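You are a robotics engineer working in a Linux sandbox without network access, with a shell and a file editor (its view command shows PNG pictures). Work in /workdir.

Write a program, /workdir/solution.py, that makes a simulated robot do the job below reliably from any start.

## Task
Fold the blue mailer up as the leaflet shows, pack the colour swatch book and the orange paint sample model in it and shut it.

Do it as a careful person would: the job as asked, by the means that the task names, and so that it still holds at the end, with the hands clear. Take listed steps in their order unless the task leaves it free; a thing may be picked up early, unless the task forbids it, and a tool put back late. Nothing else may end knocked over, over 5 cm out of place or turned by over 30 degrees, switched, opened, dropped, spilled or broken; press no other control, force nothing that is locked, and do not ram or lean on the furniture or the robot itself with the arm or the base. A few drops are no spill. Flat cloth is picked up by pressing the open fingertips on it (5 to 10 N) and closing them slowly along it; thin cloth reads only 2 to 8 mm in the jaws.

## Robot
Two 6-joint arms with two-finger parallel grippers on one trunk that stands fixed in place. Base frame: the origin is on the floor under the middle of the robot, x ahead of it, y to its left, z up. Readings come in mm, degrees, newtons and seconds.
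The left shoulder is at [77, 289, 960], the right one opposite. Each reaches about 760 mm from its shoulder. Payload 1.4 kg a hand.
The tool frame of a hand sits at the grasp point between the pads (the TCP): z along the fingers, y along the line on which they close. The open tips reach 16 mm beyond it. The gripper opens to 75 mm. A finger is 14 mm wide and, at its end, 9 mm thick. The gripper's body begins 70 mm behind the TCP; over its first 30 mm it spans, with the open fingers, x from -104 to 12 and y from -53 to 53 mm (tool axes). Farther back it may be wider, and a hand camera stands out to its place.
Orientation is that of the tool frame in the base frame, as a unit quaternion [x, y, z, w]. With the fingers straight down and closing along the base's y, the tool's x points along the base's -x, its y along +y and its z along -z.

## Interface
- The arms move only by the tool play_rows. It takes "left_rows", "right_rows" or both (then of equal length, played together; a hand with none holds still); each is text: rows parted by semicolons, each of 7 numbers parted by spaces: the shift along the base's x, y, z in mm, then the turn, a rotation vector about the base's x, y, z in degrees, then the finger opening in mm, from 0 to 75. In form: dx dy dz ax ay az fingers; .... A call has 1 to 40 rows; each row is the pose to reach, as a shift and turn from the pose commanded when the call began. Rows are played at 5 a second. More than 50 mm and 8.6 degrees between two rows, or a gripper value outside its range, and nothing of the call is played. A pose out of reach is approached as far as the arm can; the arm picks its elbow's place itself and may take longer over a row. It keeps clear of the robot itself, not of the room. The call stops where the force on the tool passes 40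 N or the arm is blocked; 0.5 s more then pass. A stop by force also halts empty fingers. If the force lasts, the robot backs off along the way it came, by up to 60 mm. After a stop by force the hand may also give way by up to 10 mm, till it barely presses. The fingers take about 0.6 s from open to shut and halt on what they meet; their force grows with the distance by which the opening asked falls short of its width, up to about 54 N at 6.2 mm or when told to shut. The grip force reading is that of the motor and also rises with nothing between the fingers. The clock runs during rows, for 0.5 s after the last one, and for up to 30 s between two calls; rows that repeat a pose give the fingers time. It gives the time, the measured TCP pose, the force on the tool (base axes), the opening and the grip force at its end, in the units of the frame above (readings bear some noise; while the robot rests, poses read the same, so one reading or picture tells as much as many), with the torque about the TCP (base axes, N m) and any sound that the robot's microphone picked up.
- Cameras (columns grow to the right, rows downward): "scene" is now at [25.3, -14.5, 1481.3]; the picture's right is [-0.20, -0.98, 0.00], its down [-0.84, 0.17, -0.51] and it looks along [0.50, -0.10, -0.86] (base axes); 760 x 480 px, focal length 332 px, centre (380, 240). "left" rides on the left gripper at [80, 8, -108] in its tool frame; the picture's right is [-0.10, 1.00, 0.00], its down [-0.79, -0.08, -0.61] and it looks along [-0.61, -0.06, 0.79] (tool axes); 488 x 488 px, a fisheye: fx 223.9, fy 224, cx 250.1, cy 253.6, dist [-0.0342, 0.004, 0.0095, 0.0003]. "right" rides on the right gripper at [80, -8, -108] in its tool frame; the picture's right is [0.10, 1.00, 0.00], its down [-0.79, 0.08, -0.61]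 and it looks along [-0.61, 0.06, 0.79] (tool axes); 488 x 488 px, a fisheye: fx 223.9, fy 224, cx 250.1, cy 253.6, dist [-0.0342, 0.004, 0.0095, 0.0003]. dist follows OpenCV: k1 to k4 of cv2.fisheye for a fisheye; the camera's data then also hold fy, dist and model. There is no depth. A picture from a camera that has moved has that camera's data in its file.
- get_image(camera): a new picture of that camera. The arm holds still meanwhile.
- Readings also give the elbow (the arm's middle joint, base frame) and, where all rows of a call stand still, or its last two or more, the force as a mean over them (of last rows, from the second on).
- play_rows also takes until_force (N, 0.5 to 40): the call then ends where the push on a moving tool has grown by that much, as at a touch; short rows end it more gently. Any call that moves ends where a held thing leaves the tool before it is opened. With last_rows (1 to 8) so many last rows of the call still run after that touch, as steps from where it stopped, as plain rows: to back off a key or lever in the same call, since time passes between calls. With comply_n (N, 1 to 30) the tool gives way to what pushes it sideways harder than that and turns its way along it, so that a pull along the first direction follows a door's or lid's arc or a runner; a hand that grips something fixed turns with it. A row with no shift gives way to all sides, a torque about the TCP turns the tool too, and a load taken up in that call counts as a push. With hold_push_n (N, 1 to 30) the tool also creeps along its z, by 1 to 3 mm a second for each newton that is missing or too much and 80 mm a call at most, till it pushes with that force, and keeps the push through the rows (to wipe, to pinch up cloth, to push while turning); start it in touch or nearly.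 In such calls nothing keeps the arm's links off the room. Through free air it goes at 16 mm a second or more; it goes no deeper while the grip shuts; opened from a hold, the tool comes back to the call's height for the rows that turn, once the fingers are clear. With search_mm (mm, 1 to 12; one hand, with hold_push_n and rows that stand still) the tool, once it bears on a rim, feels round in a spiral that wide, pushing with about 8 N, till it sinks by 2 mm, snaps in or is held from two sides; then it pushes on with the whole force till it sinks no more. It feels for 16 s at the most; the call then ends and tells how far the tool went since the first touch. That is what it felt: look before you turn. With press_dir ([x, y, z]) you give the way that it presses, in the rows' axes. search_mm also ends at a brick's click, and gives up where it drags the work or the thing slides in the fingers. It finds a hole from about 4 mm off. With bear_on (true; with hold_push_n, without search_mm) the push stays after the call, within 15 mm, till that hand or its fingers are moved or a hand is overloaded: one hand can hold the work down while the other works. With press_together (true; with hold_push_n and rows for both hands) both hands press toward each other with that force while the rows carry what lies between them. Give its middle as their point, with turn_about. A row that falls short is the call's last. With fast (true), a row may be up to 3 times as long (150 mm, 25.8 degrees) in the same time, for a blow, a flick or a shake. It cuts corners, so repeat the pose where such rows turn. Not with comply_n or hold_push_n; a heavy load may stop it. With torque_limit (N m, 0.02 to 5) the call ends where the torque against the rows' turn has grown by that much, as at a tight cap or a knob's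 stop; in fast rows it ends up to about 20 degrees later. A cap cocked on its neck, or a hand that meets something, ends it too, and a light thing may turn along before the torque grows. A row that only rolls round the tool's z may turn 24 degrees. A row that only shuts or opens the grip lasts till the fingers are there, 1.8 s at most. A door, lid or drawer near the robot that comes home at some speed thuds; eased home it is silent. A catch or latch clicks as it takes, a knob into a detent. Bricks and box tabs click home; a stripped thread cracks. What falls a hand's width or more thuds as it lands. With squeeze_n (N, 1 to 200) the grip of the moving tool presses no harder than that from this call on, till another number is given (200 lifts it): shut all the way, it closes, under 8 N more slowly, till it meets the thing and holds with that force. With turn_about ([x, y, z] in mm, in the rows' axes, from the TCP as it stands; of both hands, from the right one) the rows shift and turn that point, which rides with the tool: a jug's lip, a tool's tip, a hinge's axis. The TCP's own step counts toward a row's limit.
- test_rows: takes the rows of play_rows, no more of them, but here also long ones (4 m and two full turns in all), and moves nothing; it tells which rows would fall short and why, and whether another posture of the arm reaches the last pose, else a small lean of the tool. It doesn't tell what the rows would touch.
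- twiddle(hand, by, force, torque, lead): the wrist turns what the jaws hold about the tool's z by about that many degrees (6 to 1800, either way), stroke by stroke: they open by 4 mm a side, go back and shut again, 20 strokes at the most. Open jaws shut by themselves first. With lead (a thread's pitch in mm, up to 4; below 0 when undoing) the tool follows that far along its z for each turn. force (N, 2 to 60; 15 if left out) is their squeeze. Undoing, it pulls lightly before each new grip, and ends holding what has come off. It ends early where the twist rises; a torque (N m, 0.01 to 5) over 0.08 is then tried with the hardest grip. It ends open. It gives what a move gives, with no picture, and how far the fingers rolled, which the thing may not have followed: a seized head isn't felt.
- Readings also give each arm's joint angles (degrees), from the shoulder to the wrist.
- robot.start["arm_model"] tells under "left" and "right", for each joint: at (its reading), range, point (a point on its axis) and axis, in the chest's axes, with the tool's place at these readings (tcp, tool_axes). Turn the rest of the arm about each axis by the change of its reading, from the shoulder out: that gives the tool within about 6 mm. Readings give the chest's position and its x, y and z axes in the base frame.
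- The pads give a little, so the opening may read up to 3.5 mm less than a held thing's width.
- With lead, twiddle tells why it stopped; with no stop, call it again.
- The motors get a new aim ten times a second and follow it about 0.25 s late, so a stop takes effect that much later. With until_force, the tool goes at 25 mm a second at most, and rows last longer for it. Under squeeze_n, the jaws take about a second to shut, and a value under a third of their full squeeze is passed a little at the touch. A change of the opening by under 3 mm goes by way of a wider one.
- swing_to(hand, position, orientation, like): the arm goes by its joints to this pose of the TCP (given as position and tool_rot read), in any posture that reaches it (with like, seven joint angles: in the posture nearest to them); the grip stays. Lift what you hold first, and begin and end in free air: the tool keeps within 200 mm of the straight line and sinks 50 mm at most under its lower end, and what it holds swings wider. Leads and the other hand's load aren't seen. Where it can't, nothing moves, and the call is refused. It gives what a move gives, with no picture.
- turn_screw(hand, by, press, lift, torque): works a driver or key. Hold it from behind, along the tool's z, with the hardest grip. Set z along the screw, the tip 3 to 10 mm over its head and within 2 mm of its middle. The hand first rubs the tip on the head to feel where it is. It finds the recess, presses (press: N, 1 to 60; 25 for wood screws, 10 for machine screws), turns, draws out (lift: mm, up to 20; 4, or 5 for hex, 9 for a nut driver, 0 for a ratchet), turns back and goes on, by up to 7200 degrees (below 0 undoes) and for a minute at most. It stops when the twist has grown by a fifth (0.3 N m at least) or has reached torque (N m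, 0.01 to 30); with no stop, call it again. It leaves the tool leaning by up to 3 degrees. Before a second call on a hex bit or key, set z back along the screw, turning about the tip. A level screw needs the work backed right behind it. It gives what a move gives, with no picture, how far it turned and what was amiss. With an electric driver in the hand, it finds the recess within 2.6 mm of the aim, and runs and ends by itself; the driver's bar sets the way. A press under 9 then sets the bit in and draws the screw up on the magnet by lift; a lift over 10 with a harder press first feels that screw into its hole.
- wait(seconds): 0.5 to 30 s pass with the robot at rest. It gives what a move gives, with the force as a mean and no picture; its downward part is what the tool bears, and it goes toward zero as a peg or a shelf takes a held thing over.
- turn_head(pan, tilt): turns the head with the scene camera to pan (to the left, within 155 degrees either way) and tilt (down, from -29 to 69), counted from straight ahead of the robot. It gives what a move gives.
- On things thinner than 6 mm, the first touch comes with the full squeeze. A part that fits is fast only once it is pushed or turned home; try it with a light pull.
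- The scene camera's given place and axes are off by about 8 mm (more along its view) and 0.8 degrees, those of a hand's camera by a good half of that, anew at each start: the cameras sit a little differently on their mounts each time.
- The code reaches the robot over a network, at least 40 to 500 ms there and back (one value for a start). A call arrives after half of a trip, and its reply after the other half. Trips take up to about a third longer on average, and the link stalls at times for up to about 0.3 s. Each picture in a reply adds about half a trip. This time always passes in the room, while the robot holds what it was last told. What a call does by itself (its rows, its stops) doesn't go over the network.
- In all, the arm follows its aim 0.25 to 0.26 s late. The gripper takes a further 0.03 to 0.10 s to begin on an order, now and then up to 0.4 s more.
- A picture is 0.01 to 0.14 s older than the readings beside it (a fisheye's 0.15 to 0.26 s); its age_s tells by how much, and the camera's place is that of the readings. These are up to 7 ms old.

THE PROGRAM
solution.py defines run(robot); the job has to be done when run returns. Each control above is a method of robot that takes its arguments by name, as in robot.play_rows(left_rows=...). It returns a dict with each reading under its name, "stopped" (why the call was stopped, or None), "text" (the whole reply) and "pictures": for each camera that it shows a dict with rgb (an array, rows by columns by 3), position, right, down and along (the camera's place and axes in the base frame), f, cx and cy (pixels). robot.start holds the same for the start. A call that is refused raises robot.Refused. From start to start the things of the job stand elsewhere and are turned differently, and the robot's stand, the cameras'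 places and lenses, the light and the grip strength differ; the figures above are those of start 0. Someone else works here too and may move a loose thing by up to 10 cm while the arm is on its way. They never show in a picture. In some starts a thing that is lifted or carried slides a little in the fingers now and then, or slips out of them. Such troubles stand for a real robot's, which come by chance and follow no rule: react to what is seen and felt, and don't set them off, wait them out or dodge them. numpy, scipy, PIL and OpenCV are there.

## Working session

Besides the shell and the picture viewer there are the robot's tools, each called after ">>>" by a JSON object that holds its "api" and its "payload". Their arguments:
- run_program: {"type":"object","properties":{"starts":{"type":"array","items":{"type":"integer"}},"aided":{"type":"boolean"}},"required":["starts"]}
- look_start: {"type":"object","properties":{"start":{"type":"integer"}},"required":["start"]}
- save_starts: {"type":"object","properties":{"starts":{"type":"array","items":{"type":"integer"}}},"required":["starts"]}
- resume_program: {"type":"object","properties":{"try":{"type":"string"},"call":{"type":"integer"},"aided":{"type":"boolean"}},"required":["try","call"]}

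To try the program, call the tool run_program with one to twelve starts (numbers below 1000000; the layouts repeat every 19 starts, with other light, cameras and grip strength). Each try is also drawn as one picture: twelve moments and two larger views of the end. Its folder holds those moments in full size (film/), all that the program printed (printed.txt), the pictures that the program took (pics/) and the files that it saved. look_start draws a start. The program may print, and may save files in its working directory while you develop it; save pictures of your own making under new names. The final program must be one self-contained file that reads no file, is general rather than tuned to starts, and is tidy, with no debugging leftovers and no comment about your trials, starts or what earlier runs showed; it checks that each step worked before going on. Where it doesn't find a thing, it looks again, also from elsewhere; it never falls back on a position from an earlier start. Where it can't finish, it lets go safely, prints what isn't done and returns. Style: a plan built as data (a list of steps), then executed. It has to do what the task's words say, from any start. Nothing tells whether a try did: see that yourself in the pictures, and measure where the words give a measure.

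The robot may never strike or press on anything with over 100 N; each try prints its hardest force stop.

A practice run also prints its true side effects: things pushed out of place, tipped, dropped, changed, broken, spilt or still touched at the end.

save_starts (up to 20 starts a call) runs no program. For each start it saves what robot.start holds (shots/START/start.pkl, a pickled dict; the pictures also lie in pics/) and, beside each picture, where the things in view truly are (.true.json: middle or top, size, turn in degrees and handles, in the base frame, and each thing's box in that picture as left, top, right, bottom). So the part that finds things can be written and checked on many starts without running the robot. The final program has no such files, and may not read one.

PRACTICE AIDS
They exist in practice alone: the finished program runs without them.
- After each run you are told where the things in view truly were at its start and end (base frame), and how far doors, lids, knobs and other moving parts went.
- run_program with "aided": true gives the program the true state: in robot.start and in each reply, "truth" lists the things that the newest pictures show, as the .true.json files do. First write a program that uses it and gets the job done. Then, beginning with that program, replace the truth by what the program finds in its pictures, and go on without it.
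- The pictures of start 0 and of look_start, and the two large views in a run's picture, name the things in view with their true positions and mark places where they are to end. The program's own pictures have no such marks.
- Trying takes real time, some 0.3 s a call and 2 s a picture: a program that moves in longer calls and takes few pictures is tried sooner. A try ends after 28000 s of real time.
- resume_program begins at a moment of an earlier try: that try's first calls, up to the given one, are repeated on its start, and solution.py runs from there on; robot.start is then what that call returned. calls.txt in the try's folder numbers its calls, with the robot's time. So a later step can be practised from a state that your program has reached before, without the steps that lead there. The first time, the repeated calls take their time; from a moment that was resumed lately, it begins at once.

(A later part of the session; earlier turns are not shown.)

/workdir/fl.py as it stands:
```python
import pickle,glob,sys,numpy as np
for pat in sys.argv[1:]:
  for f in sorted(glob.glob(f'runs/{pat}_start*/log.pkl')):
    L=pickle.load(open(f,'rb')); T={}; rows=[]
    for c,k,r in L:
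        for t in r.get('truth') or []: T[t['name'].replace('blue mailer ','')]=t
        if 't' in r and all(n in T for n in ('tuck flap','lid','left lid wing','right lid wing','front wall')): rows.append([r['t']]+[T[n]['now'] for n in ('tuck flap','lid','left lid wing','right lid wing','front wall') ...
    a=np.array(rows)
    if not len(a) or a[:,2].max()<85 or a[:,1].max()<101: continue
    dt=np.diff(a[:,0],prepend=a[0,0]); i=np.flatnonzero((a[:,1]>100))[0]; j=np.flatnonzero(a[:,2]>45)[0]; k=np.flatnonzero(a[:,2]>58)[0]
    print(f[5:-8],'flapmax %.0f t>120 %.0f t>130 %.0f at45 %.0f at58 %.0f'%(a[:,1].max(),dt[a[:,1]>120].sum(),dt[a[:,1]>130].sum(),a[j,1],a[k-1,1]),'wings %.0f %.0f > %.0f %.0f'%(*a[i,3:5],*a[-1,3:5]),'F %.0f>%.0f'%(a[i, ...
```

>>> {"api": "run_program", "payload": {"starts": [135,140,141,143,145,146,147,148,149,150,152,158], "aided": true}}

```text
start 135: the program ran to its end; ended at 1127 s after 588 calls; force stops 0; side effects: none; picture: runs/046_start135/film.png
truly, at the start (base frame, mm): blue mailer middle [333.0, 200.0, 741.0], turned -67.0 degrees; colour swatch book middle [461.0, -184.0, 752.0], turned -60.0 degrees; blue mailer inside top [337.0, 202.0, 743.0], turned -67.0 degrees; orange paint sample model middle [396.0, -224.0, 753.0], turned -55.0 degrees; blue mailer back wall middle [409.0, 233.0, 741.0], turned to -0.0 degrees (shut 90.0, open 0.0); blue mailer front wall middle [258.0, 168.0, 741.0], turned to 0.0 degrees (shut 90.0, open 0.0); blue mailer right outer wall middle [379.0, 91.0, 741.0], turned to -0.0 degrees (shut 90.0, open 0.0); blue mailer right back ear middle [449.0, 133.0, 741.0], turned to 0.0 degrees (shut 90.0, open 0.0); blue mailer right front ear middle [301.0, 70.0,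 741.0], turned to -0.0 degrees (shut 90.0, open 0.0); blue mailer right wall top middle [393.0, 60.0, 741.0], turned to -0.0 degrees (shut 90.0, open 0.0); blue mailer left outer wall middle [286.0, 310.0, 741.0], turned to -0.0 degrees (shut 90.0, open 0.0); blue mailer left back ear middle [365.0, 331.0, 741.0], turned to 0.0 degrees (shut 90.0, open 0.0); blue mailer lid middle [482.0, 264.0, 741.0], turned to -0.0 degrees (shut 90.0, open 0.0); blue mailer left front ear middle [217.0, 268.0, 741.0], turned to -0.0 degrees (shut 90.0, open 0.0); blue mailer right inner wall middle [406.0, 29.0, 741.0], turned to -0.0 degrees (shut 90.0, open 0.0); blue mailer right lid wing middle [521.0, 173.0, 741.0], turned to 0.0 degrees (shut 90.0, open 0.0)
truly, at the end (base frame, mm): blue mailer middle [437.0, 46.0, 741.0], turned -123.0 degrees; orange paint sample model middle [428.0, 47.0, 768.0], turned 56.0 degrees; white sample tray middle [433.0, -200.0, 745.0], turned -58.0 degrees; blue mailer left wall top middle [484.0, 118.0, 803.0], turned to 87.3 degrees (shut 90.0, open 0.0); blue mailer front wall middle [392.0, 76.0, 772.0], turned to 86.3 degrees (shut 90.0, open 0.0); blue mailer tuck flap middle [396.0, 73.0, 771.0], turned to 88.1 degrees (shut 90.0, open 0.0); blue mailer left inner wall middle [481.0, 114.0, 773.0], turned to 92.1 degrees (shut 90.0, open 0.0); blue mailer left lid wing middle [480.0, 110.0, 778.0], turned to 90.3 degrees (shut 90.0, open 0.0); blue mailer right wall top middle [390.0, -25.0, 803.0], turned to 80.4 degrees (shut 90.0, open 0.0); blue mailer lid middle [437.0, 46.0, 800.0], turned to 91.4 degrees (shut 90.0, open 0.0); blue mailer right outer wall middle [388.0, -28.0, 772.0], turned to 89.6 degrees (shut 90.0, open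 0.0); blue mailer right inner wall middle [392.0, -22.0, 774.0], turned to 98.8 degrees (shut 90.0, open 0.0); blue mailer right lid wing middle [395.0, -19.0, 778.0], turned to 89.0 degrees (shut 90.0, open 0.0)
truly, parts that move: blue mailer back wall turns from 90 (shut) to 0 (open) degrees: -0 at the start, -0.1 to 139.4 on the way, 91.3 at the end; blue mailer front wall turns from 90 (shut) to 0 (open) degrees: 0 at the start, -0.1 to 147.4 on the way, 86.3 at the end; blue mailer right outer wall turns from 90 (shut) to 0 (open) degrees: -0 at the start, -0 to 90.4 on the way, 89.6 at the end; blue mailer right back ear turns from 90 (shut) to 0 (open) degrees: 0 at the start, -6.7 to 150.8 on the way, 89.5 at the end; blue mailer right front ear turns from 90 (shut) to 0 (open) degrees: -0 at the start, -25.6 to 138.6 on the way, 89.4 at the end; blue mailer right wall top turns from 90 (shut) to 0 (open) degrees: -0 at the start, -0.1 to 98.7 on the way, 80.4 at the end; blue mailer left outer wall turns from 90 (shut) to 0 (open) degrees: -0 at the start, -0 to 90.4 on the way, 89.5 at the end; blue mailer left back ear turns from 90 (shut) to 0 (open) degrees: 0 at the start, -1.1 to 147.9 on the way, 89.4 at the end

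start 140: the program ran to its end; ended at 1061 s after 523 calls; force stops 0; side effects: none; picture: runs/046_start140/film.png
truly, at the start (base frame, mm): blue mailer middle [377.0, 293.0, 741.0], turned -120.0 degrees; colour swatch book middle [551.0, -155.0, 752.0], turned -147.0 degrees; blue mailer inside top [380.0, 291.0, 743.0], turned -120.0 degrees; orange paint sample model middle [508.0, -93.0, 753.0], turned -142.0 degrees; blue mailer right outer wall middle [317.0, 190.0, 741.0], turned to -0.0 degrees (shut 90.0, open 0.0); blue mailer right front ear middle [253.0, 240.0, 741.0], turned to -0.0 degrees (shut 90.0, open 0.0); blue mailer right wall top middle [300.0, 161.0, 741.0], turned to -0.0 degrees (shut 90.0, open 0.0); blue mailer front wall middle [306.0, 334.0, 741.0], turned to 0.0 degrees (shut 90.0, open 0.0); blue mailer right back ear middle [393.0, 160.0, 741.0], turned to 0.0 degrees (shut 90.0, open 0.0); blue mailer right inner wall middle [284.0, 132.0, 741.0], turned to -0.0 degrees (shut 90.0, open 0.0); blue mailer back wall middle [448.0, 252.0, 741.0], turned to -0.0 degrees (shut 90.0, open 0.0); blue mailer right lid wing middle [468.0, 126.0, 741.0], turned to 0.0 degrees (shut 90.0, open 0.0); blue mailer left front ear middle [361.0, 427.0, 741.0], turned to -0.0 degrees (shut 90.0, open 0.0); blue mailer left outer wall middle [436.0, 396.0, 741.0], turned to -0.0 degrees (shut 90.0, open 0.0); blue mailer lid middle [518.0, 212.0, 741.0], turned to -0.0 degrees (shut 90.0, open 0.0); blue mailer left back ear middle [500.0, 346.0, 741.0], turned to 0.0 degrees (shut 90.0, open 0.0)
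truly, at the end (base frame, mm): blue mailer middle [451.0, 6.0, 741.0], turned -147.0 degrees; orange paint sample model middle [449.0, 14.0, 768.0], turned -145.0 degrees; blue mailer right wall top middle [380.0, -41.0, 803.0], turned to 81.6 degrees (shut 90.0, open 0.0); blue mailer right outer wall middle [377.0, -43.0, 772.0], turned to 89.6 degrees (shut 90.0, open 0.0); blue mailer right inner wall middle [383.0, -39.0, 774.0], turned to 97.7 degrees (shut 90.0, open 0.0); blue mailer right lid wing middle [387.0, -38.0, 778.0], turned to 89.9 degrees (shut 90.0, open 0.0); white sample tray middle [529.0, -124.0, 745.0], turned -146.0 degrees; blue mailer front wall middle [421.0, 51.0, 772.0], turned to 85.6 degrees (shut 90.0, open 0.0); blue mailer tuck flap middle [424.0, 47.0, 771.0], turned to 88.1 degrees (shut 90.0, open 0.0); blue mailer back wall middle [479.0, -37.0, 772.0], turned to 91.3 degrees (shut 90.0, open 0.0)
truly, parts that move: blue mailer right outer wall turns from 90 (shut) to 0 (open) degrees: -0 at the start, -0 to 90.4 on the way, 89.6 at the end; blue mailer right front ear turns from 90 (shut) to 0 (open) degrees: -0 at the start, -24.9 to 145.8 on the way, 89.4 at the end; blue mailer right wall top turns from 90 (shut) to 0 (open) degrees: -0 at the start, -0 to 98.5 on the way, 81.6 at the end; blue mailer front wall turns from 90 (shut) to 0 (open) degrees: 0 at the start, 0 to 147.2 on the way, 85.6 at the end; blue mailer right back ear turns from 90 (shut) to 0 (open) degrees: 0 at the start, -7 to 145.8 on the way, 89.4 at the end; blue mailer right inner wall turns from 90 (shut) to 0 (open) degrees: -0 at the start, -0 to 109.9 on the way, 97.7 at the end; blue mailer back wall turns from 90 (shut) to 0 (open) degrees: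 -0 at the start, -0.1 to 139.6 on the way, 91.3 at the end; blue mailer right lid wing turns from 90 (shut) to 0 (open) degrees: 0 at the start, 0 to 152.3 on the way, 89.9 at the end

start 141: the program ran to its end; ended at 1119 s after 518 calls; force stops 0; side effects: none; picture: runs/046_start141/film.png
truly, at the start (base frame, mm): blue mailer middle [421.0, 258.0, 741.0], turned -178.0 degrees; colour swatch book middle [315.0, -107.0, 752.0], turned 8.0 degrees; blue mailer inside top [421.0, 254.0, 743.0], turned -178.0 degrees; orange paint sample model middle [328.0, -182.0, 753.0], turned 13.0 degrees; blue mailer right outer wall middle [302.0, 255.0, 741.0], turned to -0.0 degrees (shut 90.0, open 0.0); blue mailer front wall middle [418.0, 340.0, 741.0], turned to 0.0 degrees (shut 90.0, open 0.0); blue mailer right front ear middle [311.0, 336.0, 741.0], turned to -0.0 degrees (shut 90.0, open 0.0); white sample tray middle [321.0, -143.0, 745.0], turned 10.0 degrees; blue mailer right wall top middle [268.0, 254.0, 741.0], turned to -0.0 degrees (shut 90.0, open 0.0); blue mailer right back ear middle [316.0, 174.0, 741.0], turned to 0.0 degrees (shut 90.0, open 0.0); blue mailer back wall middle [423.0, 176.0, 741.0], turned to -0.0 degrees (shut 90.0, open 0.0); blue mailer right inner wall middle [235.0, 252.0, 741.0], turned to -0.0 degrees (shut 90.0, open 0.0); blue mailer right lid wing middle [327.0, 93.0, 741.0], turned to 0.0 degrees (shut 90.0, open 0.0); blue mailer left outer wall middle [540.0, 262.0, 741.0], turned to -0.0 degrees (shut 90.0, open 0.0); blue mailer left front ear middle [525.0, 342.0, 741.0], turned to -0.0 degrees (shut 90.0, open 0.0); blue mailer tuck flap middle [428.0, 19.0, 741.0], turned to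 -0.0 degrees (shut 90.0, open 0.0)
truly, at the end (base frame, mm): blue mailer inside top [468.0, 86.0, 743.0], turned -50.0 degrees; blue mailer left wall top middle [410.0, 148.0, 803.0], turned to 84.8 degrees (shut 90.0, open 0.0); white sample tray middle [319.0, -146.0, 745.0], turned 9.0 degrees; blue mailer left outer wall middle [408.0, 151.0, 772.0], turned to 89.6 degrees (shut 90.0, open 0.0); blue mailer left inner wall middle [412.0, 145.0, 773.0], turned to 94.5 degrees (shut 90.0, open 0.0); blue mailer left lid wing middle [416.0, 143.0, 778.0], turned to 89.0 degrees (shut 90.0, open 0.0); blue mailer left front ear middle [387.0, 128.0, 772.0], turned to 89.4 degrees (shut 90.0, open 0.0); blue mailer lid middle [465.0, 83.0, 800.0], turned to 91.4 degrees (shut 90.0, open 0.0); blue mailer back wall middle [504.0, 116.0, 772.0], turned to 91.3 degrees (shut 90.0, open 0.0); blue mailer tuck flap middle [428.0, 51.0, 771.0], turned to 88.1 degrees (shut 90.0, open 0.0); blue mailer front wall middle [425.0, 49.0, 772.0], turned to 87.3 degrees (shut 90.0, open 0.0)
truly, parts that move: blue mailer right outer wall turns from 90 (shut) to 0 (open) degrees: -0 at the start, -0 to 90.4 on the way, 89.5 at the end; blue mailer front wall turns from 90 (shut) to 0 (open) degrees: 0 at the start, 0 to 148 on the way, 87.3 at the end; blue mailer right front ear turns from 90 (shut) to 0 (open) degrees: -0 at the start, -27.6 to 140.8 on the way, 89.4 at the end; blue mailer right wall top turns from 90 (shut) to 0 (open) degrees: -0 at the start, -0.1 to 98 on the way, 91.7 at the end; blue mailer right back ear turns from 90 (shut) to 0 (open) degrees: 0 at the start, -7 to 149.3 on the way, 89.4 at the end; blue mailer back wall turns from 90 (shut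) to 0 (open) degrees: -0 at the start, -0.1 to 139.6 on the way, 91.3 at the end; blue mailer right inner wall turns from 90 (shut) to 0 (open) degrees: -0 at the start, -0 to 109.7 on the way, 87.6 at the end; blue mailer right lid wing turns from 90 (shut) to 0 (open) degrees: 0 at the start, -0.6 to 146.6 on the way, 89 at the end

start 143: the program ran to its end; ended at 925 s after 515 calls; force stops 0; side effects: none; picture: runs/046_start143/film.png
truly, at the start (base frame, mm): blue mailer middle [439.0, 159.0, 741.0], turned -115.0 degrees; colour swatch book middle [530.0, -186.0, 752.0], turned -82.0 degrees; blue mailer inside top [443.0, 157.0, 743.0], turned -115.0 degrees; orange paint sample model middle [455.0, -199.0, 753.0], turned -77.0 degrees; blue mailer right front ear middle [321.0, 95.0, 741.0], turned to -0.0 degrees (shut 90.0, open 0.0); blue mailer front wall middle [365.0, 193.0, 741.0], turned to 0.0 degrees (shut 90.0, open 0.0); blue mailer right outer wall middle [389.0, 51.0, 741.0], turned to -0.0 degrees (shut 90.0, open 0.0); blue mailer right wall top middle [375.0, 20.0, 741.0], turned to -0.0 degrees (shut 90.0, open 0.0); blue mailer right inner wall middle [361.0, -10.0, 741.0], turned to -0.0 degrees (shut 90.0, open 0.0); blue mailer right back ear middle [467.0, 27.0, 741.0], turned to 0.0 degrees (shut 90.0, open 0.0); blue mailer left front ear middle [411.0, 290.0, 741.0], turned to -0.0 degrees (shut 90.0, open 0.0); blue mailer back wall middle [514.0, 124.0, 741.0], turned to -0.0 degrees (shut 90.0, open 0.0); blue mailer left outer wall middle [489.0, 267.0, 741.0], turned to -0.0 degrees (shut 90.0, open 0.0); blue mailer left wall top middle [503.0, 297.0, 741.0], turned to -0.0 degrees (shut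 90.0, open 0.0); blue mailer right lid wing middle [545.0, 0.0, 741.0], turned to 0.0 degrees (shut 90.0, open 0.0); blue mailer left back ear middle [557.0, 222.0, 741.0], turned to 0.0 degrees (shut 90.0, open 0.0)
truly, at the end (base frame, mm): blue mailer middle [431.0, 56.0, 741.0], turned -131.0 degrees; orange paint sample model middle [428.0, 62.0, 768.0], turned -138.0 degrees; blue mailer front wall middle [391.0, 91.0, 772.0], turned to 87.1 degrees (shut 90.0, open 0.0); white sample tray middle [494.0, -192.0, 745.0], turned -80.0 degrees; blue mailer tuck flap middle [395.0, 88.0, 771.0], turned to 88.0 degrees (shut 90.0, open 0.0); blue mailer left wall top middle [487.0, 120.0, 803.0], turned to 88.3 degrees (shut 90.0, open 0.0); blue mailer left outer wall middle [490.0, 123.0, 772.0], turned to 89.5 degrees (shut 90.0, open 0.0); blue mailer left lid wing middle [483.0, 113.0, 778.0], turned to 89.7 degrees (shut 90.0, open 0.0); blue mailer left inner wall middle [485.0, 117.0, 773.0], turned to 91.0 degrees (shut 90.0, open 0.0); blue mailer lid middle [432.0, 56.0, 800.0], turned to 91.5 degrees (shut 90.0, open 0.0); blue mailer right wall top middle [376.0, -8.0, 803.0], turned to 81.0 degrees (shut 90.0, open 0.0); blue mailer right outer wall middle [373.0, -11.0, 772.0], turned to 89.6 degrees (shut 90.0, open 0.0); blue mailer right lid wing middle [382.0, -3.0, 778.0], turned to 89.4 degrees (shut 90.0, open 0.0); blue mailer right inner wall middle [378.0, -6.0, 774.0], turned to 98.3 degrees (shut 90.0, open 0.0)
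truly, parts that move: blue mailer right front ear turns from 90 (shut) to 0 (open) degrees: -0 at the start, -22.4 to 139.8 on the way, 89.4 at the end; blue mailer front wall turns from 90 (shut) to 0 (open) degrees: 0 at the start, 0 to 146.3 on the way, 87.1 at the end; blue mailer right outer wall turns from 90 (shut) to 0 (open) degrees: -0 at the start, -0.1 to 90.4 on the way, 89.6 at the end; blue mailer right wall top turns from 90 (shut) to 0 (open) degrees: -0 at the start, -0 to 98.2 on the way, 81 at the end; blue mailer right inner wall turns from 90 (shut) to 0 (open) degrees: -0 at the start, -0 to 111.1 on the way, 98.3 at the end; blue mailer right back ear turns from 90 (shut) to 0 (open) degrees: 0 at the start, -7.9 to 150.9 on the way, 89.5 at the end; blue mailer left front ear turns from 90 (shut) to 0 (open) degrees: -0 at the start, -22.4 to 144.2 on the way, 89.4 at the end; blue mailer back wall turns from 90 (shut) to 0 (open) degrees: -0 at the start, -0.1 to 140 on the way, 91.1 at the end

start 145: the program ran to its end; ended at 1033 s after 540 calls; force stops 0; side effects: none; picture: runs/046_start145/film.png
truly, at the start (base frame, mm): blue mailer middle [490.0, 245.0, 741.0], turned -73.0 degrees; colour swatch book middle [487.0, -173.0, 752.0], turned 144.0 degrees; blue mailer inside top [494.0, 246.0, 743.0], turned -73.0 degrees; orange paint sample model middle [529.0, -110.0, 753.0], turned 149.0 degrees; blue mailer left inner wall middle [436.0, 422.0, 741.0], turned to -0.0 degrees (shut 90.0, open 0.0); blue mailer left wall top middle [445.0, 391.0, 741.0], turned to -0.0 degrees (shut 90.0, open 0.0); blue mailer left front ear middle [382.0, 324.0, 741.0], turned to -0.0 degrees (shut 90.0,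 open 0.0); blue mailer left outer wall middle [455.0, 358.0, 741.0], turned to -0.0 degrees (shut 90.0, open 0.0); blue mailer left back ear middle [536.0, 371.0, 741.0], turned to 0.0 degrees (shut 90.0, open 0.0); blue mailer front wall middle [412.0, 221.0, 741.0], turned to 0.0 degrees (shut 90.0, open 0.0); blue mailer left lid wing middle [617.0, 387.0, 741.0], turned to 0.0 degrees (shut 90.0, open 0.0); white sample tray middle [507.0, -143.0, 745.0], turned 146.0 degrees
truly, at the end (base frame, mm): blue mailer middle [481.0, 117.0, 741.0], turned -45.0 degrees; blue mailer inside top [483.0, 120.0, 743.0], turned -45.0 degrees; blue mailer left wall top middle [420.0, 177.0, 803.0], turned to 80.1 degrees (shut 90.0, open 0.0); blue mailer left outer wall middle [418.0, 179.0, 772.0], turned to 89.6 degrees (shut 90.0, open 0.0); blue mailer left inner wall middle [423.0, 174.0, 774.0], turned to 99.1 degrees (shut 90.0, open 0.0); blue mailer left lid wing middle [427.0, 172.0, 778.0], turned to 89.0 degrees (shut 90.0, open 0.0); blue mailer left front ear middle [397.0, 154.0, 773.0], turned to 89.4 degrees (shut 90.0, open 0.0); blue mailer lid middle [481.0, 117.0, 800.0], turned to 91.4 degrees (shut 90.0, open 0.0); blue mailer back wall middle [516.0, 153.0, 772.0], turned to 91.3 degrees (shut 90.0, open 0.0); blue mailer tuck flap middle [446.0, 82.0, 771.0], turned to 88.0 degrees (shut 90.0, open 0.0); blue mailer front wall middle [442.0, 78.0, 771.0], turned to 83.0 degrees (shut 90.0, open 0.0); white sample tray middle [517.0, -131.0, 745.0], turned 145.0 degrees
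truly, parts that move: blue mailer left inner wall turns from 90 (shut) to 0 (open) degrees: -0 at the start, -0 to 102.7 on the way, 99.1 at the end; blue mailer left wall top turns from 90 (shut) to 0 (open) degrees: -0 at the start, -0 to 90 on the way, 80.1 at the end; blue mailer left front ear turns from 90 (shut) to 0 (open) degrees: -0 at the start, -20.2 to 141.4 on the way, 89.4 at the end; blue mailer left outer wall turns from 90 (shut) to 0 (open) degrees: -0 at the start, -0 to 90.4 on the way, 89.6 at the end; blue mailer left back ear turns from 90 (shut) to 0 (open) degrees: 0 at the start, -1 to 142.8 on the way, 89.4 at the end; blue mailer front wall turns from 90 (shut) to 0 (open) degrees: 0 at the start, 0 to 143.7 on the way, 83 at the end; blue mailer left lid wing turns from 90 (shut) to 0 (open) degrees: 0 at the start, 0 to 150.5 on the way, 89 at the end; blue mailer back wall turns from 90 (shut) to 0 (open) degrees: -0 at the start, -0.4 to 139.7 on the way, 91.3 at the end

start 146: the program ran to its end; ended at 986 s after 558 calls; force stops 0; side effects: none; picture: runs/046_start146/film.png
truly, at the start (base frame, mm): blue mailer middle [310.0, 294.0, 741.0], turned -123.0 degrees; colour swatch book middle [466.0, -165.0, 752.0], turned -146.0 degrees; blue mailer inside top [314.0, 291.0, 743.0], turned -123.0 degrees; orange paint sample model middle [422.0, -103.0, 753.0], turned -141.0 degrees; blue mailer back wall middle [379.0, 249.0, 741.0], turned to -0.0 degrees (shut 90.0, open 0.0); blue mailer left outer wall middle [375.0, 393.0, 741.0], turned to -0.0 degrees (shut 90.0, open 0.0); blue mailer left back ear middle [437.0, 340.0, 741.0], turned to 0.0 degrees (shut 90.0, open 0.0); blue mailer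 front wall middle [242.0, 338.0, 741.0], turned to 0.0 degrees (shut 90.0, open 0.0); blue mailer left front ear middle [302.0, 428.0, 741.0], turned to -0.0 degrees (shut 90.0, open 0.0); blue mailer left wall top middle [394.0, 422.0, 741.0], turned to -0.0 degrees (shut 90.0, open 0.0); blue mailer left inner wall middle [412.0, 449.0, 741.0], turned to -0.0 degrees (shut 90.0, open 0.0); blue mailer lid middle [446.0, 205.0, 741.0], turned to -0.0 degrees (shut 90.0, open 0.0); blue mailer right outer wall middle [245.0, 194.0, 741.0], turned to -0.0 degrees (shut 90.0, open 0.0); blue mailer right back ear middle [319.0, 159.0, 741.0], turned to 0.0 degrees (shut 90.0, open 0.0); blue mailer left lid wing middle [501.0, 288.0, 741.0], turned to 0.0 degrees (shut 90.0, open 0.0); blue mailer right front ear middle [184.0, 248.0, 741.0], turned to -0.0 degrees (shut 90.0, open 0.0)
truly, at the end (base frame, mm): blue mailer middle [430.0, 97.0, 741.0], turned -136.0 degrees; orange paint sample model middle [426.0, 102.0, 768.0], turned -137.0 degrees; blue mailer front wall middle [392.0, 136.0, 772.0], turned to 84.0 degrees (shut 90.0, open 0.0); blue mailer tuck flap middle [396.0, 132.0, 771.0], turned to 87.4 degrees (shut 90.0, open 0.0); blue mailer left wall top middle [491.0, 156.0, 803.0], turned to 83.3 degrees (shut 90.0, open 0.0); white sample tray middle [435.0, -125.0, 745.0], turned -144.0 degrees; blue mailer left lid wing middle [486.0, 149.0, 778.0], turned to 90.4 degrees (shut 90.0, open 0.0); blue mailer left inner wall middle [489.0, 153.0, 774.0], turned to 96.0 degrees (shut 90.0, open 0.0); blue mailer lid middle [430.0, 96.0, 800.0], turned to 91.9 degrees (shut 90.0, open 0.0); blue mailer left outer wall middle [494.0, 158.0, 772.0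], turned to 89.6 degrees (shut 90.0, open 0.0); blue mailer right wall top middle [368.0, 38.0, 803.0], turned to 83.4 degrees (shut 90.0, open 0.0); blue mailer right lid wing middle [376.0, 42.0, 778.0], turned to 90.6 degrees (shut 90.0, open 0.0); blue mailer right inner wall middle [371.0, 40.0, 774.0], turned to 95.9 degrees (shut 90.0, open 0.0); blue mailer right outer wall middle [366.0, 35.0, 772.0], turned to 89.6 degrees (shut 90.0, open 0.0); blue mailer back wall middle [465.0, 60.0, 772.0], turned to 90.7 degrees (shut 90.0, open 0.0)
truly, parts that move: blue mailer back wall turns from 90 (shut) to 0 (open) degrees: -0 at the start, -0.1 to 139.5 on the way, 90.7 at the end; blue mailer left outer wall turns from 90 (shut) to 0 (open) degrees: -0 at the start, -0 to 90.4 on the way, 89.6 at the end; blue mailer left back ear turns from 90 (shut) to 0 (open) degrees: 0 at the start, -1 to 148.5 on the way, 89.4 at the end; blue mailer front wall turns from 90 (shut) to 0 (open) degrees: 0 at the start, 0 to 147.5 on the way, 84 at the end; blue mailer left front ear turns from 90 (shut) to 0 (open) degrees: -0 at the start, -25.8 to 141 on the way, 89.4 at the end; blue mailer left wall top turns from 90 (shut) to 0 (open) degrees: -0 at the start, -0 to 98.2 on the way, 83.3 at the end; blue mailer left inner wall turns from 90 (shut) to 0 (open) degrees: -0 at the start, -0 to 111.4 on the way, 96 at the end; blue mailer lid turns from 90 (shut) to 0 (open) degrees: -0 at the start, -1.2 to 92 on the way, 91.9 at the end

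start 147: the program ran to its end; ended at 962 s after 525 calls; force stops 0; side effects: none; picture: runs/046_start147/film.png
truly, at the start (base frame, mm): blue mailer middle [427.0, 276.0, 741.0], turned -70.0 degrees; colour swatch book middle [502.0, -77.0, 752.0], turned -67.0 degrees; blue mailer inside top [431.0, 277.0, 743.0], turned -70.0 degrees; orange paint sample model middle [434.0, -110.0, 753.0], turned -62.0 degrees; blue mailer front wall middle [351.0, 248.0, 741.0], turned to 0.0 degrees (shut 90.0, open 0.0); blue mailer left front ear middle [315.0, 349.0, 741.0], turned to -0.0 degrees (shut 90.0, open 0.0); blue mailer left outer wall middle [387.0, 388.0, 741.0], turned to -0.0 degrees (shut 90.0, open 0.0); blue mailer left wall top middle [375.0, 420.0, 741.0], turned to -0.0 degrees (shut 90.0, open 0.0); blue mailer right front ear middle [388.0, 147.0, 741.0], turned to -0.0 degrees (shut 90.0, open 0.0); blue mailer left inner wall middle [364.0, 450.0, 741.0], turned to -0.0 degrees (shut 90.0, open 0.0); blue mailer back wall middle [505.0, 304.0, 741.0], turned to -0.0 degrees (shut 90.0, open 0.0); blue mailer left back ear middle [466.0, 404.0, 741.0], turned to 0.0 degrees (shut 90.0, open 0.0); blue mailer right outer wall middle [468.0, 164.0, 741.0], turned to -0.0 degrees (shut 90.0, open 0.0); blue mailer right wall top middle [479.0, 132.0, 741.0], turned to -0.0 degrees (shut 90.0, open 0.0); blue mailer right back ear middle [540.0, 202.0, 741.0], turned to 0.0 degrees (shut 90.0, open 0.0); blue mailer right inner wall middle [491.0, 101.0, 741.0], turned to -0.0 degrees (shut 90.0, open 0.0)
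truly, at the end (base frame, mm): blue mailer middle [443.0, 123.0, 741.0], turned -37.0 degrees; blue mailer inside top [445.0, 126.0, 743.0], turned -37.0 degrees; blue mailer left wall top middle [375.0, 174.0, 803.0], turned to 80.0 degrees (shut 90.0, open 0.0); blue mailer left outer wall middle [372.0, 176.0, 772.0], turned to 89.6 degrees (shut 90.0, open 0.0); blue mailer left inner wall middle [378.0, 172.0, 774.0], turned to 99.2 degrees (shut 90.0, open 0.0); blue mailer left lid wing middle [382.0, 170.0, 778.0], turned to 89.6 degrees (shut 90.0, open 0.0); blue mailer left front ear middle [355.0, 148.0, 773.0], turned to 89.4 degrees (shut 90.0, open 0.0); blue mailer back wall middle [473.0, 163.0, 772.0], turned to 91.3 degrees (shut 90.0, open 0.0); blue mailer lid middle [443.0, 123.0, 800.0], turned to 91.4 degrees (shut 90.0, open 0.0); blue mailer tuck flap middle [413.0, 84.0, 771.0], turned to 88.0 degrees (shut 90.0, open 0.0); blue mailer front wall middle [410.0, 79.0, 771.0], turned to 82.9 degrees (shut 90.0, open 0.0); blue mailer right wall top middle [511.0, 72.0, 803.0], turned to 85.4 degrees (shut 90.0, open 0.0); blue mailer right lid wing middle [505.0, 78.0, 778.0], turned to 90.7 degrees (shut 90.0, open 0.0); blue mailer right inner wall middle [508.0, 74.0, 773.0], turned to 93.9 degrees (shut 90.0, open 0.0); white sample tray middle [482.0, -90.0, 745.0], turned -65.0 degrees; blue mailer right outer wall middle [514.0, 70.0, 772.0], turned to 89.6 degrees (shut 90.0, open 0.0)
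truly, parts that move: blue mailer front wall turns from 90 (shut) to 0 (open) degrees: 0 at the start, 0 to 146.2 on the way, 82.9 at the end; blue mailer left front ear turns from 90 (shut) to 0 (open) degrees: -0 at the start, -22.2 to 141.3 on the way, 89.4 at the end; blue mailer left outer wall turns from 90 (shut) to 0 (open) degrees: -0 at the start, -0 to 90.4 on the way, 89.6 at the end; blue mailer left wall top turns from 90 (shut) to 0 (open) degrees: -0 at the start, -0 to 98.3 on the way, 80 at the end; blue mailer right front ear turns from 90 (shut) to 0 (open) degrees: -0 at the start, -22.2 to 142 on the way, 89.4 at the end; blue mailer left inner wall turns from 90 (shut) to 0 (open) degrees: -0 at the start, -0 to 110 on the way, 99.2 at the end; blue mailer back wall turns from 90 (shut) to 0 (open) degrees: -0 at the start, -0.1 to 139.8 on the way, 91.3 at the end; blue mailer left back ear turns from 90 (shut) to 0 (open) degrees: 0 at the start, -1 to 145.2 on the way, 89.5 at the end

start 148: the program ran to its end; ended at 1369 s after 621 calls; force stops 0; side effects: none; picture: runs/046_start148/film.png
truly, at the start (base frame, mm): blue mailer middle [366.0, 271.0, 741.0], turned -47.0 degrees; colour swatch book middle [269.0, -11.0, 752.0], turned 104.0 degrees; blue mailer inside top [369.0, 274.0, 743.0], turned -47.0 degrees; orange paint sample model middle [342.0, 11.0, 753.0], turned 109.0 degrees; blue mailer left outer wall middle [285.0, 358.0, 741.0], turned to -0.0 degrees (shut 90.0, open 0.0); blue mailer left wall top middle [262.0, 383.0, 741.0], turned to -0.0 degrees (shut 90.0, open 0.0); blue mailer left back ear middle [352.0, 404.0, 741.0], turned to 0.0 degrees (shut 90.0, open 0.0); blue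 mailer left inner wall middle [240.0, 407.0, 741.0], turned to -0.0 degrees (shut 90.0, open 0.0); blue mailer left front ear middle [234.0, 295.0, 741.0], turned to -0.0 degrees (shut 90.0, open 0.0); blue mailer back wall middle [426.0, 327.0, 741.0], turned to -0.0 degrees (shut 90.0, open 0.0); blue mailer left lid wing middle [418.0, 454.0, 741.0], turned to 0.0 degrees (shut 90.0, open 0.0); blue mailer front wall middle [306.0, 215.0, 741.0], turned to 0.0 degrees (shut 90.0, open 0.0); blue mailer lid middle [485.0, 381.0, 741.0], turned to -0.0 degrees (shut 90.0, open 0.0); blue mailer right back ear middle [498.0, 246.0, 741.0], turned to 0.0 degrees (shut 90.0, open 0.0); blue mailer right outer wall middle [447.0, 183.0, 741.0], turned to -0.0 degrees (shut 90.0, open 0.0); blue mailer tuck flap middle [542.0, 433.0, 741.0], turned to -0.0 degrees (shut 90.0, open 0.0)
truly, at the end (base frame, mm): blue mailer left wall top middle [335.0, 219.0, 803.0], turned to 85.8 degrees (shut 90.0, open 0.0); blue mailer left lid wing middle [342.0, 214.0, 786.0], turned to 90.0 degrees (shut 90.0, open 0.0); blue mailer left outer wall middle [332.0, 220.0, 772.0], turned to 89.6 degrees (shut 90.0, open 0.0); blue mailer left inner wall middle [339.0, 218.0, 773.0], turned to 93.5 degrees (shut 90.0, open 0.0); blue mailer left front ear middle [325.0, 188.0, 773.0], turned to 89.4 degrees (shut 90.0, open 0.0); blue mailer back wall middle [432.0, 240.0, 772.0], turned to 91.3 degrees (shut 90.0, open 0.0); blue mailer lid middle [416.0, 192.0, 808.0], turned to 82.1 degrees (shut 90.0, open 0.0); blue mailer tuck flap middle [400.0, 145.0, 787.0], turned to 94.7 degrees (shut 90.0, open 0.0); blue mailer front wall middle [398.0, 140.0, 771.0], turned to 83.1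 degrees (shut 90.0, open 0.0); blue mailer right wall top middle [497.0, 165.0, 803.0], turned to 85.6 degrees (shut 90.0, open 0.0); blue mailer right inner wall middle [493.0, 166.0, 773.0], turned to 93.7 degrees (shut 90.0, open 0.0); blue mailer right outer wall middle [500.0, 164.0, 772.0], turned to 89.6 degrees (shut 90.0, open 0.0); white sample tray middle [304.0, 0.0, 745.0], turned 106.0 degrees
truly, parts that move: blue mailer left outer wall turns from 90 (shut) to 0 (open) degrees: -0 at the start, -0 to 90.4 on the way, 89.6 at the end; blue mailer left wall top turns from 90 (shut) to 0 (open) degrees: -0 at the start, -0 to 98.3 on the way, 85.8 at the end; blue mailer left back ear turns from 90 (shut) to 0 (open) degrees: 0 at the start, -1.1 to 146.7 on the way, 89.4 at the end; blue mailer left inner wall turns from 90 (shut) to 0 (open) degrees: -0 at the start, -0 to 99.4 on the way, 93.5 at the end; blue mailer left front ear turns from 90 (shut) to 0 (open) degrees: -0 at the start, -25.9 to 143.2 on the way, 89.4 at the end; blue mailer back wall turns from 90 (shut) to 0 (open) degrees: -0 at the start, -0.1 to 139.5 on the way, 91.3 at the end; blue mailer left lid wing turns from 90 (shut) to 0 (open) degrees: 0 at the start, -0.1 to 152.6 on the way, 90 at the end; blue mailer front wall turns from 90 (shut) to 0 (open) degrees: 0 at the start, 0 to 147.5 on the way, 83.1 at the end

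start 149: the program ran to its end; ended at 959 s after 517 calls; force stops 0; side effects: none; picture: runs/046_start149/film.png
truly, at the start (base frame, mm): blue mailer middle [379.0, 108.0, 741.0], turned -80.0 degrees; colour swatch book middle [533.0, -203.0, 752.0], turned 93.0 degrees; blue mailer inside top [383.0, 108.0, 743.0], turned -80.0 degrees; orange paint sample model middle [609.0, -196.0, 753.0], turned 98.0 degrees; blue mailer left outer wall middle [358.0, 225.0, 741.0], turned to -0.0 degrees (shut 90.0, open 0.0); blue mailer left front ear middle [281.0, 199.0, 741.0], turned to -0.0 degrees (shut 90.0, open 0.0); blue mailer left wall top middle [353.0, 258.0, 741.0], turned to -0.0 degrees (shut 90.0, open 0.0); blue mailer front wall middle [299.0, 93.0, 741.0], turned to 0.0 degrees (shut 90.0, open 0.0); blue mailer left back ear middle [440.0, 227.0, 741.0], turned to 0.0 degrees (shut 90.0, open 0.0); blue mailer left inner wall middle [347.0, 290.0, 741.0], turned to -0.0 degrees (shut 90.0, open 0.0); blue mailer back wall middle [460.0, 122.0, 741.0], turned to -0.0 degrees (shut 90.0, open 0.0); blue mailer left lid wing middle [522.0, 234.0, 741.0], turned to 0.0 degrees (shut 90.0, open 0.0); blue mailer lid middle [539.0, 136.0, 741.0], turned to -0.0 degrees (shut 90.0, open 0.0); blue mailer right outer wall middle [400.0, -10.0, 741.0], turned to -0.0 degrees (shut 90.0, open 0.0); blue mailer right front ear middle [319.0, -12.0, 741.0], turned to -0.0 degrees (shut 90.0, open 0.0); blue mailer right back ear middle [477.0, 16.0, 741.0], turned to 0.0 degrees (shut 90.0, open 0.0)
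truly, at the end (base frame, mm): blue mailer middle [448.0, -34.0, 741.0], turned -128.0 degrees; orange paint sample model middle [443.0, -31.0, 768.0], turned 51.0 degrees; blue mailer right wall top middle [395.0, -100.0, 803.0], turned to 90.0 degrees (shut 90.0, open 0.0); blue mailer right outer wall middle [393.0, -103.0, 772.0], turned to 89.5 degrees (shut 90.0, open 0.0); blue mailer right inner wall middle [398.0, -97.0, 773.0], turned to 89.3 degrees (shut 90.0, open 0.0); blue mailer right lid wing middle [402.0, -95.0, 778.0], turned to 90.5 degrees (shut 90.0, open 0.0); white sample tray middle [579.0, -198.0, 745.0], turned 96.0 degrees; blue mailer lid middle [449.0, -34.0, 800.0], turned to 91.6 degrees (shut 90.0, open 0.0); blue mailer back wall middle [488.0, -65.0, 772.0], turned to 91.0 degrees (shut 90.0, open 0.0)
truly, parts that move: blue mailer left outer wall turns from 90 (shut) to 0 (open) degrees: -0 at the start, -0 to 90.4 on the way, 89.5 at the end; blue mailer left front ear turns from 90 (shut) to 0 (open) degrees: -0 at the start, -23.9 to 143.2 on the way, 89.4 at the end; blue mailer left wall top turns from 90 (shut) to 0 (open) degrees: -0 at the start, -0 to 98.8 on the way, 87.5 at the end; blue mailer front wall turns from 90 (shut) to 0 (open) degrees: 0 at the start, 0 to 146.8 on the way, 86.9 at the end; blue mailer left back ear turns from 90 (shut) to 0 (open) degrees: 0 at the start, -1.1 to 143.9 on the way, 89.4 at the end; blue mailer left inner wall turns from 90 (shut) to 0 (open) degrees: -0 at the start, -0 to 108.2 on the way, 91.8 at the end; blue mailer back wall turns from 90 (shut) to 0 (open) degrees: -0 at the start, -0.1 to 139.9 on the way, 91 at the end; blue mailer left lid wing turns from 90 (shut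) to 0 (open) degrees: 0 at the start, 0 to 154.2 on the way, 90.9 at the end

start 150: the program ran to its end; ended at 983 s after 511 calls; force stops 0; side effects: none; picture: runs/046_start150/film.png
truly, at the start (base frame, mm): blue mailer middle [429.0, 126.0, 741.0], turned 138.0 degrees; colour swatch book middle [385.0, -326.0, 752.0], turned 168.0 degrees; blue mailer inside top [426.0, 123.0, 743.0], turned 138.0 degrees; orange paint sample model middle [398.0, -251.0, 753.0], turned 173.0 degrees; blue mailer back wall middle [374.0, 65.0, 741.0], turned to -0.0 degrees (shut 90.0, open 0.0); blue mailer lid middle [321.0, 5.0, 741.0], turned to -0.0 degrees (shut 90.0, open 0.0); blue mailer right back ear middle [295.0, 137.0, 741.0], turned to 0.0 degrees (shut 90.0, open 0.0); blue mailer right lid wing middle [247.0, 71.0, 741.0], turned to 0.0 degrees (shut 90.0, open 0.0); blue mailer left lid wing middle [395.0, -61.0, 741.0], turned to 0.0 degrees (shut 90.0, open 0.0); white sample tray middle [391.0, -290.0, 745.0], turned 170.0 degrees; blue mailer right outer wall middle [340.0, 205.0, 741.0], turned to -0.0 degrees (shut 90.0, open 0.0); blue mailer tuck flap middle [270.0, -53.0, 741.0], turned to -0.0 degrees (shut 90.0, open 0.0); blue mailer left back ear middle [456.0, -5.0, 741.0], turned to 0.0 degrees (shut 90.0, open 0.0); blue mailer right wall top middle [314.0, 228.0, 741.0], turned to -0.0 degrees (shut 90.0, open 0.0); blue mailer right inner wall middle [290.0, 250.0, 741.0], turned to -0.0 degrees (shut 90.0, open 0.0); blue mailer left outer wall middle [518.0, 48.0, 741.0], turned to -0.0 degrees (shut 90.0, open 0.0)
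truly, at the end (base frame, mm): blue mailer middle [439.0, 49.0, 741.0], turned -48.0 degrees; blue mailer inside top [442.0, 51.0, 743.0], turned -48.0 degrees; white sample tray middle [392.0, -284.0, 745.0], turned 170.0 degrees; blue mailer left wall top middle [382.0, 112.0, 803.0], turned to 88.5 degrees (shut 90.0, open 0.0); blue mailer left outer wall middle [380.0, 115.0, 772.0], turned to 89.5 degrees (shut 90.0, open 0.0); blue mailer left inner wall middle [385.0, 109.0, 773.0], turned to 90.8 degrees (shut 90.0, open 0.0); blue mailer left lid wing middle [388.0, 107.0, 778.0], turned to 89.1 degrees (shut 90.0, open 0.0); blue mailer left front ear middle [359.0, 92.0, 772.0], turned to 89.4 degrees (shut 90.0, open 0.0); blue mailer lid middle [439.0, 49.0, 800.0], turned to 91.4 degrees (shut 90.0, open 0.0); blue mailer back wall middle [477.0, 83.0, 772.0], turned to 91.3 degrees (shut 90.0, open 0.0); blue mailer tuck flap middle [403.0, 16.0, 771.0], turned to 88.1 degrees (shut 90.0, open 0.0); blue mailer front wall middle [400.0, 13.0, 772.0], turned to 87.3 degrees (shut 90.0, open 0.0)
truly, parts that move: blue mailer back wall turns from 90 (shut) to 0 (open) degrees: -0 at the start, -0.1 to 139.9 on the way, 91.3 at the end; blue mailer lid turns from 90 (shut) to 0 (open) degrees: -0 at the start, -0.6 to 91.4 on the way, 91.4 at the end; blue mailer right back ear turns from 90 (shut) to 0 (open) degrees: 0 at the start, -7.6 to 148.6 on the way, 89.4 at the end; blue mailer right lid wing turns from 90 (shut) to 0 (open) degrees: 0 at the start, -0.3 to 147.4 on the way, 89 at the end; blue mailer left lid wing turns from 90 (shut) to 0 (open) degrees: 0 at the start, 0 to 151.7 on the way, 89.1 at the end; blue mailer right outer wall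 turns from 90 (shut) to 0 (open) degrees: -0 at the start, -0.1 to 90.4 on the way, 89.5 at the end; blue mailer tuck flap turns from 90 (shut) to 0 (open) degrees: -0 at the start, -1.6 to 122.8 on the way, 88.1 at the end; blue mailer left back ear turns from 90 (shut) to 0 (open) degrees: 0 at the start, -1.2 to 142.3 on the way, 89.5 at the end

start 152: the program ran to its end; ended at 914 s after 499 calls; force stops 0; side effects: none; picture: runs/046_start152/film.png
truly, at the start (base frame, mm): blue mailer middle [473.0, 72.0, 741.0], turned -33.0 degrees; colour swatch book middle [445.0, -289.0, 752.0], turned 86.0 degrees; blue mailer inside top [475.0, 75.0, 743.0], turned -33.0 degrees; orange paint sample model middle [521.0, -292.0, 753.0], turned 91.0 degrees; blue mailer left lid wing middle [478.0, 262.0, 741.0], turned to 0.0 degrees (shut 90.0, open 0.0); blue mailer left inner wall middle [317.0, 173.0, 741.0], turned to -0.0 degrees (shut 90.0, open 0.0); blue mailer left back ear middle [427.0, 198.0, 741.0], turned to 0.0 degrees (shut 90.0, open 0.0); blue mailer left wall top middle [345.0, 155.0, 741.0], turned to -0.0 degrees (shut 90.0, open 0.0); white sample tray middle [481.0, -291.0, 745.0], turned 88.0 degrees; blue mailer left outer wall middle [373.0, 137.0, 741.0], turned to -0.0 degrees (shut 90.0, open 0.0); blue mailer lid middle [561.0, 208.0, 741.0], turned to -0.0 degrees (shut 90.0, open 0.0); blue mailer tuck flap middle [603.0, 273.0, 741.0], turned to -0.0 degrees (shut 90.0, open 0.0); blue mailer left front ear middle [339.0, 63.0, 741.0], turned to -0.0 degrees (shut 90.0, open 0.0); blue mailer back wall middle [518.0, 141.0, 741.0], turned to -0.0 degrees (shut 90.0, open 0.0)
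truly, at the end (base frame, mm): blue mailer middle [427.0, 65.0, 741.0], turned -39.0 degrees; blue mailer inside top [430.0, 68.0, 743.0], turned -39.0 degrees; white sample tray middle [480.0, -291.0, 745.0], turned 88.0 degrees; blue mailer left wall top middle [361.0, 118.0, 803.0], turned to 87.1 degrees (shut 90.0, open 0.0); blue mailer left outer wall middle [358.0, 120.0, 772.0], turned to 89.5 degrees (shut 90.0, open 0.0); blue mailer left lid wing middle [368.0, 114.0, 778.0], turned to 89.0 degrees (shut 90.0, open 0.0); blue mailer left inner wall middle [364.0, 116.0, 773.0], turned to 92.2 degrees (shut 90.0, open 0.0); blue mailer left front ear middle [342.0, 94.0, 772.0], turned to 89.4 degrees (shut 90.0, open 0.0); blue mailer back wall middle [459.0, 104.0, 772.0], turned to 91.3 degrees (shut 90.0, open 0.0); blue mailer lid middle [427.0, 65.0, 800.0], turned to 91.4 degrees (shut 90.0, open 0.0); blue mailer tuck flap middle [396.0, 27.0, 771.0], turned to 88.1 degrees (shut 90.0, open 0.0); blue mailer front wall middle [393.0, 23.0, 772.0], turned to 85.9 degrees (shut 90.0, open 0.0)
truly, parts that move: blue mailer left lid wing turns from 90 (shut) to 0 (open) degrees: 0 at the start, 0 to 149.5 on the way, 89 at the end; blue mailer left inner wall turns from 90 (shut) to 0 (open) degrees: -0 at the start, -0.1 to 110.6 on the way, 92.2 at the end; blue mailer left back ear turns from 90 (shut) to 0 (open) degrees: 0 at the start, -1.2 to 143.5 on the way, 89.4 at the end; blue mailer left wall top turns from 90 (shut) to 0 (open) degrees: -0 at the start, -0.1 to 98.8 on the way, 87.1 at the end; blue mailer left outer wall turns from 90 (shut) to 0 (open) degrees: -0 at the start, -0 to 90.4 on the way, 89.5 at the end; blue mailer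 lid turns from 90 (shut) to 0 (open) degrees: -0 at the start, -0.5 to 91.4 on the way, 91.4 at the end; blue mailer tuck flap turns from 90 (shut) to 0 (open) degrees: -0 at the start, -2.4 to 125.7 on the way, 88.1 at the end; blue mailer left front ear turns from 90 (shut) to 0 (open) degrees: -0 at the start, -21.4 to 146.5 on the way, 89.4 at the end

start 158: the program ran to its end; ended at 960 s after 509 calls; force stops 0; side effects: none; picture: runs/046_start158/film.png
truly, at the start (base frame, mm): blue mailer middle [481.0, 114.0, 741.0], turned -77.0 degrees; colour swatch book middle [475.0, -227.0, 752.0], turned -91.0 degrees; blue mailer inside top [485.0, 115.0, 743.0], turned -77.0 degrees; orange paint sample model middle [399.0, -228.0, 753.0], turned -86.0 degrees; blue mailer left inner wall middle [438.0, 295.0, 741.0], turned to -0.0 degrees (shut 90.0, open 0.0); blue mailer left wall top middle [446.0, 263.0, 741.0], turned to -0.0 degrees (shut 90.0, open 0.0); blue mailer left outer wall middle [454.0, 230.0, 741.0], turned to -0.0 degrees (shut 90.0, open 0.0); blue mailer left front ear middle [378.0, 200.0, 741.0], turned to -0.0 degrees (shut 90.0, open 0.0); blue mailer left back ear middle [535.0, 237.0, 741.0], turned to 0.0 degrees (shut 90.0, open 0.0); white sample tray middle [439.0, -228.0, 745.0], turned -89.0 degrees; blue mailer left lid wing middle [616.0, 248.0, 741.0], turned to 0.0 degrees (shut 90.0, open 0.0)
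truly, at the end (base frame, mm): blue mailer inside top [477.0, 35.0, 743.0], turned -62.0 degrees; white sample tray middle [437.0, -228.0, 745.0], turned -89.0 degrees; blue mailer left wall top middle [434.0, 108.0, 803.0], turned to 87.9 degrees (shut 90.0, open 0.0); blue mailer left outer wall middle [432.0, 111.0, 772.0], turned to 89.5 degrees (shut 90.0, open 0.0); blue mailer left front ear middle [406.0, 94.0, 772.0], turned to 89.4 degrees (shut 90.0, open 0.0); blue mailer left inner wall middle [436.0, 105.0, 773.0], turned to 91.4 degrees (shut 90.0, open 0.0); blue mailer left lid wing middle [438.0, 102.0, 778.0], turned to 89.0 degrees (shut 90.0, open 0.0); blue mailer lid middle [473.0, 33.0, 800.0], turned to 91.4 degrees (shut 90.0, open 0.0); blue mailer right front ear middle [485.0, -57.0, 772.0], turned to 89.4 degrees (shut 90.0, open 0.0); blue mailer back wall middle [518.0, 56.0, 772.0], turned to 91.2 degrees (shut 90.0, open 0.0); blue mailer tuck flap middle [430.0, 10.0, 771.0], turned to 88.1 degrees (shut 90.0, open 0.0); blue mailer front wall middle [425.0, 8.0, 772.0], turned to 85.2 degrees (shut 90.0, open 0.0)
truly, parts that move: blue mailer left inner wall turns from 90 (shut) to 0 (open) degrees: -0 at the start, -0.1 to 111.2 on the way, 91.4 at the end; blue mailer left wall top turns from 90 (shut) to 0 (open) degrees: -0 at the start, -0.1 to 98.3 on the way, 87.9 at the end; blue mailer left outer wall turns from 90 (shut) to 0 (open) degrees: -0 at the start, -0 to 90.5 on the way, 89.5 at the end; blue mailer left front ear turns from 90 (shut) to 0 (open) degrees: -0 at the start, -20 to 143 on the way, 89.4 at the end; blue mailer left back ear turns from 90 (shut) to 0 (open) degrees: 0 at the start, -1.1 to 141.4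 on the way, 89.4 at the end; blue mailer left lid wing turns from 90 (shut) to 0 (open) degrees: 0 at the start, 0 to 146.2 on the way, 89 at the end; blue mailer front wall turns from 90 (shut) to 0 (open) degrees: 0 at the start, 0 to 145.4 on the way, 85.2 at the end; blue mailer back wall turns from 90 (shut) to 0 (open) degrees: -0 at the start, -0.1 to 140.2 on the way, 91.2 at the end
```

```bash
cd /workdir; ./tb 046 | cut -c1-330; python3 fl.py 046 | cut -c1-130
```

```text
# 135: 
# 140: 
# 141: 
# 143: 
# 145: 
# 146: 
# 147: 
# 148: left inner wall: a pose is out of right arm's reach;
# 149: 
# 150: 
# 152: 
# 158: 
046_start135 flapmax 121 t>120 4 t>130 0 at45 115 at58 109 wings 90 88 > 90 89 F 87>86 final lid 91.4 flap 88.1
046_start140 flapmax 124 t>120 15 t>130 0 at45 113 at58 112 wings 89 90 > 89 90 F 86>86 final lid 91.4 flap 88.1
046_start141 flapmax 126 t>120 33 t>130 0 at45 120 at58 120 wings 88 87 > 89 89 F 87>87 final lid 91.4 flap 88.1
046_start143 flapmax 125 t>120 7 t>130 0 at45 111 at58 111 wings 90 89 > 90 89 F 87>87 final lid 91.5 flap 88.0
046_start145 flapmax 124 t>120 5 t>130 0 at45 117 at58 110 wings 88 89 > 89 89 F 83>83 final lid 91.4 flap 88.0
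046_start146 flapmax 120 t>120 0 t>130 0 at45 111 at58 110 wings 90 91 > 90 91 F 84>84 final lid 91.9 flap 87.4
046_start147 flapmax 128 t>120 22 t>130 0 at45 121 at58 118 wings 90 91 > 90 91 F 83>83 final lid 91.4 flap 88.0
046_start148 flapmax 129 t>120 33 t>130 0 at45 121 at58 121 wings 90 90 > 90 90 F 83>83 final lid 82.1 flap 94.7
046_start149 flapmax 127 t>120 7 t>130 0 at45 118 at58 113 wings 91 90 > 91 90 F 87>87 final lid 91.6 flap 87.8
046_start150 flapmax 123 t>120 6 t>130 0 at45 116 at58 113 wings 89 87 > 89 89 F 88>87 final lid 91.4 flap 88.1
046_start152 flapmax 126 t>120 27 t>130 0 at45 121 at58 119 wings 88 87 > 89 89 F 86>86 final lid 91.4 flap 88.1
046_start158 flapmax 120 t>120 2 t>130 0 at45 114 at58 109 wings 86 87 > 89 89 F 86>85 final lid 91.4 flap 88.1
```

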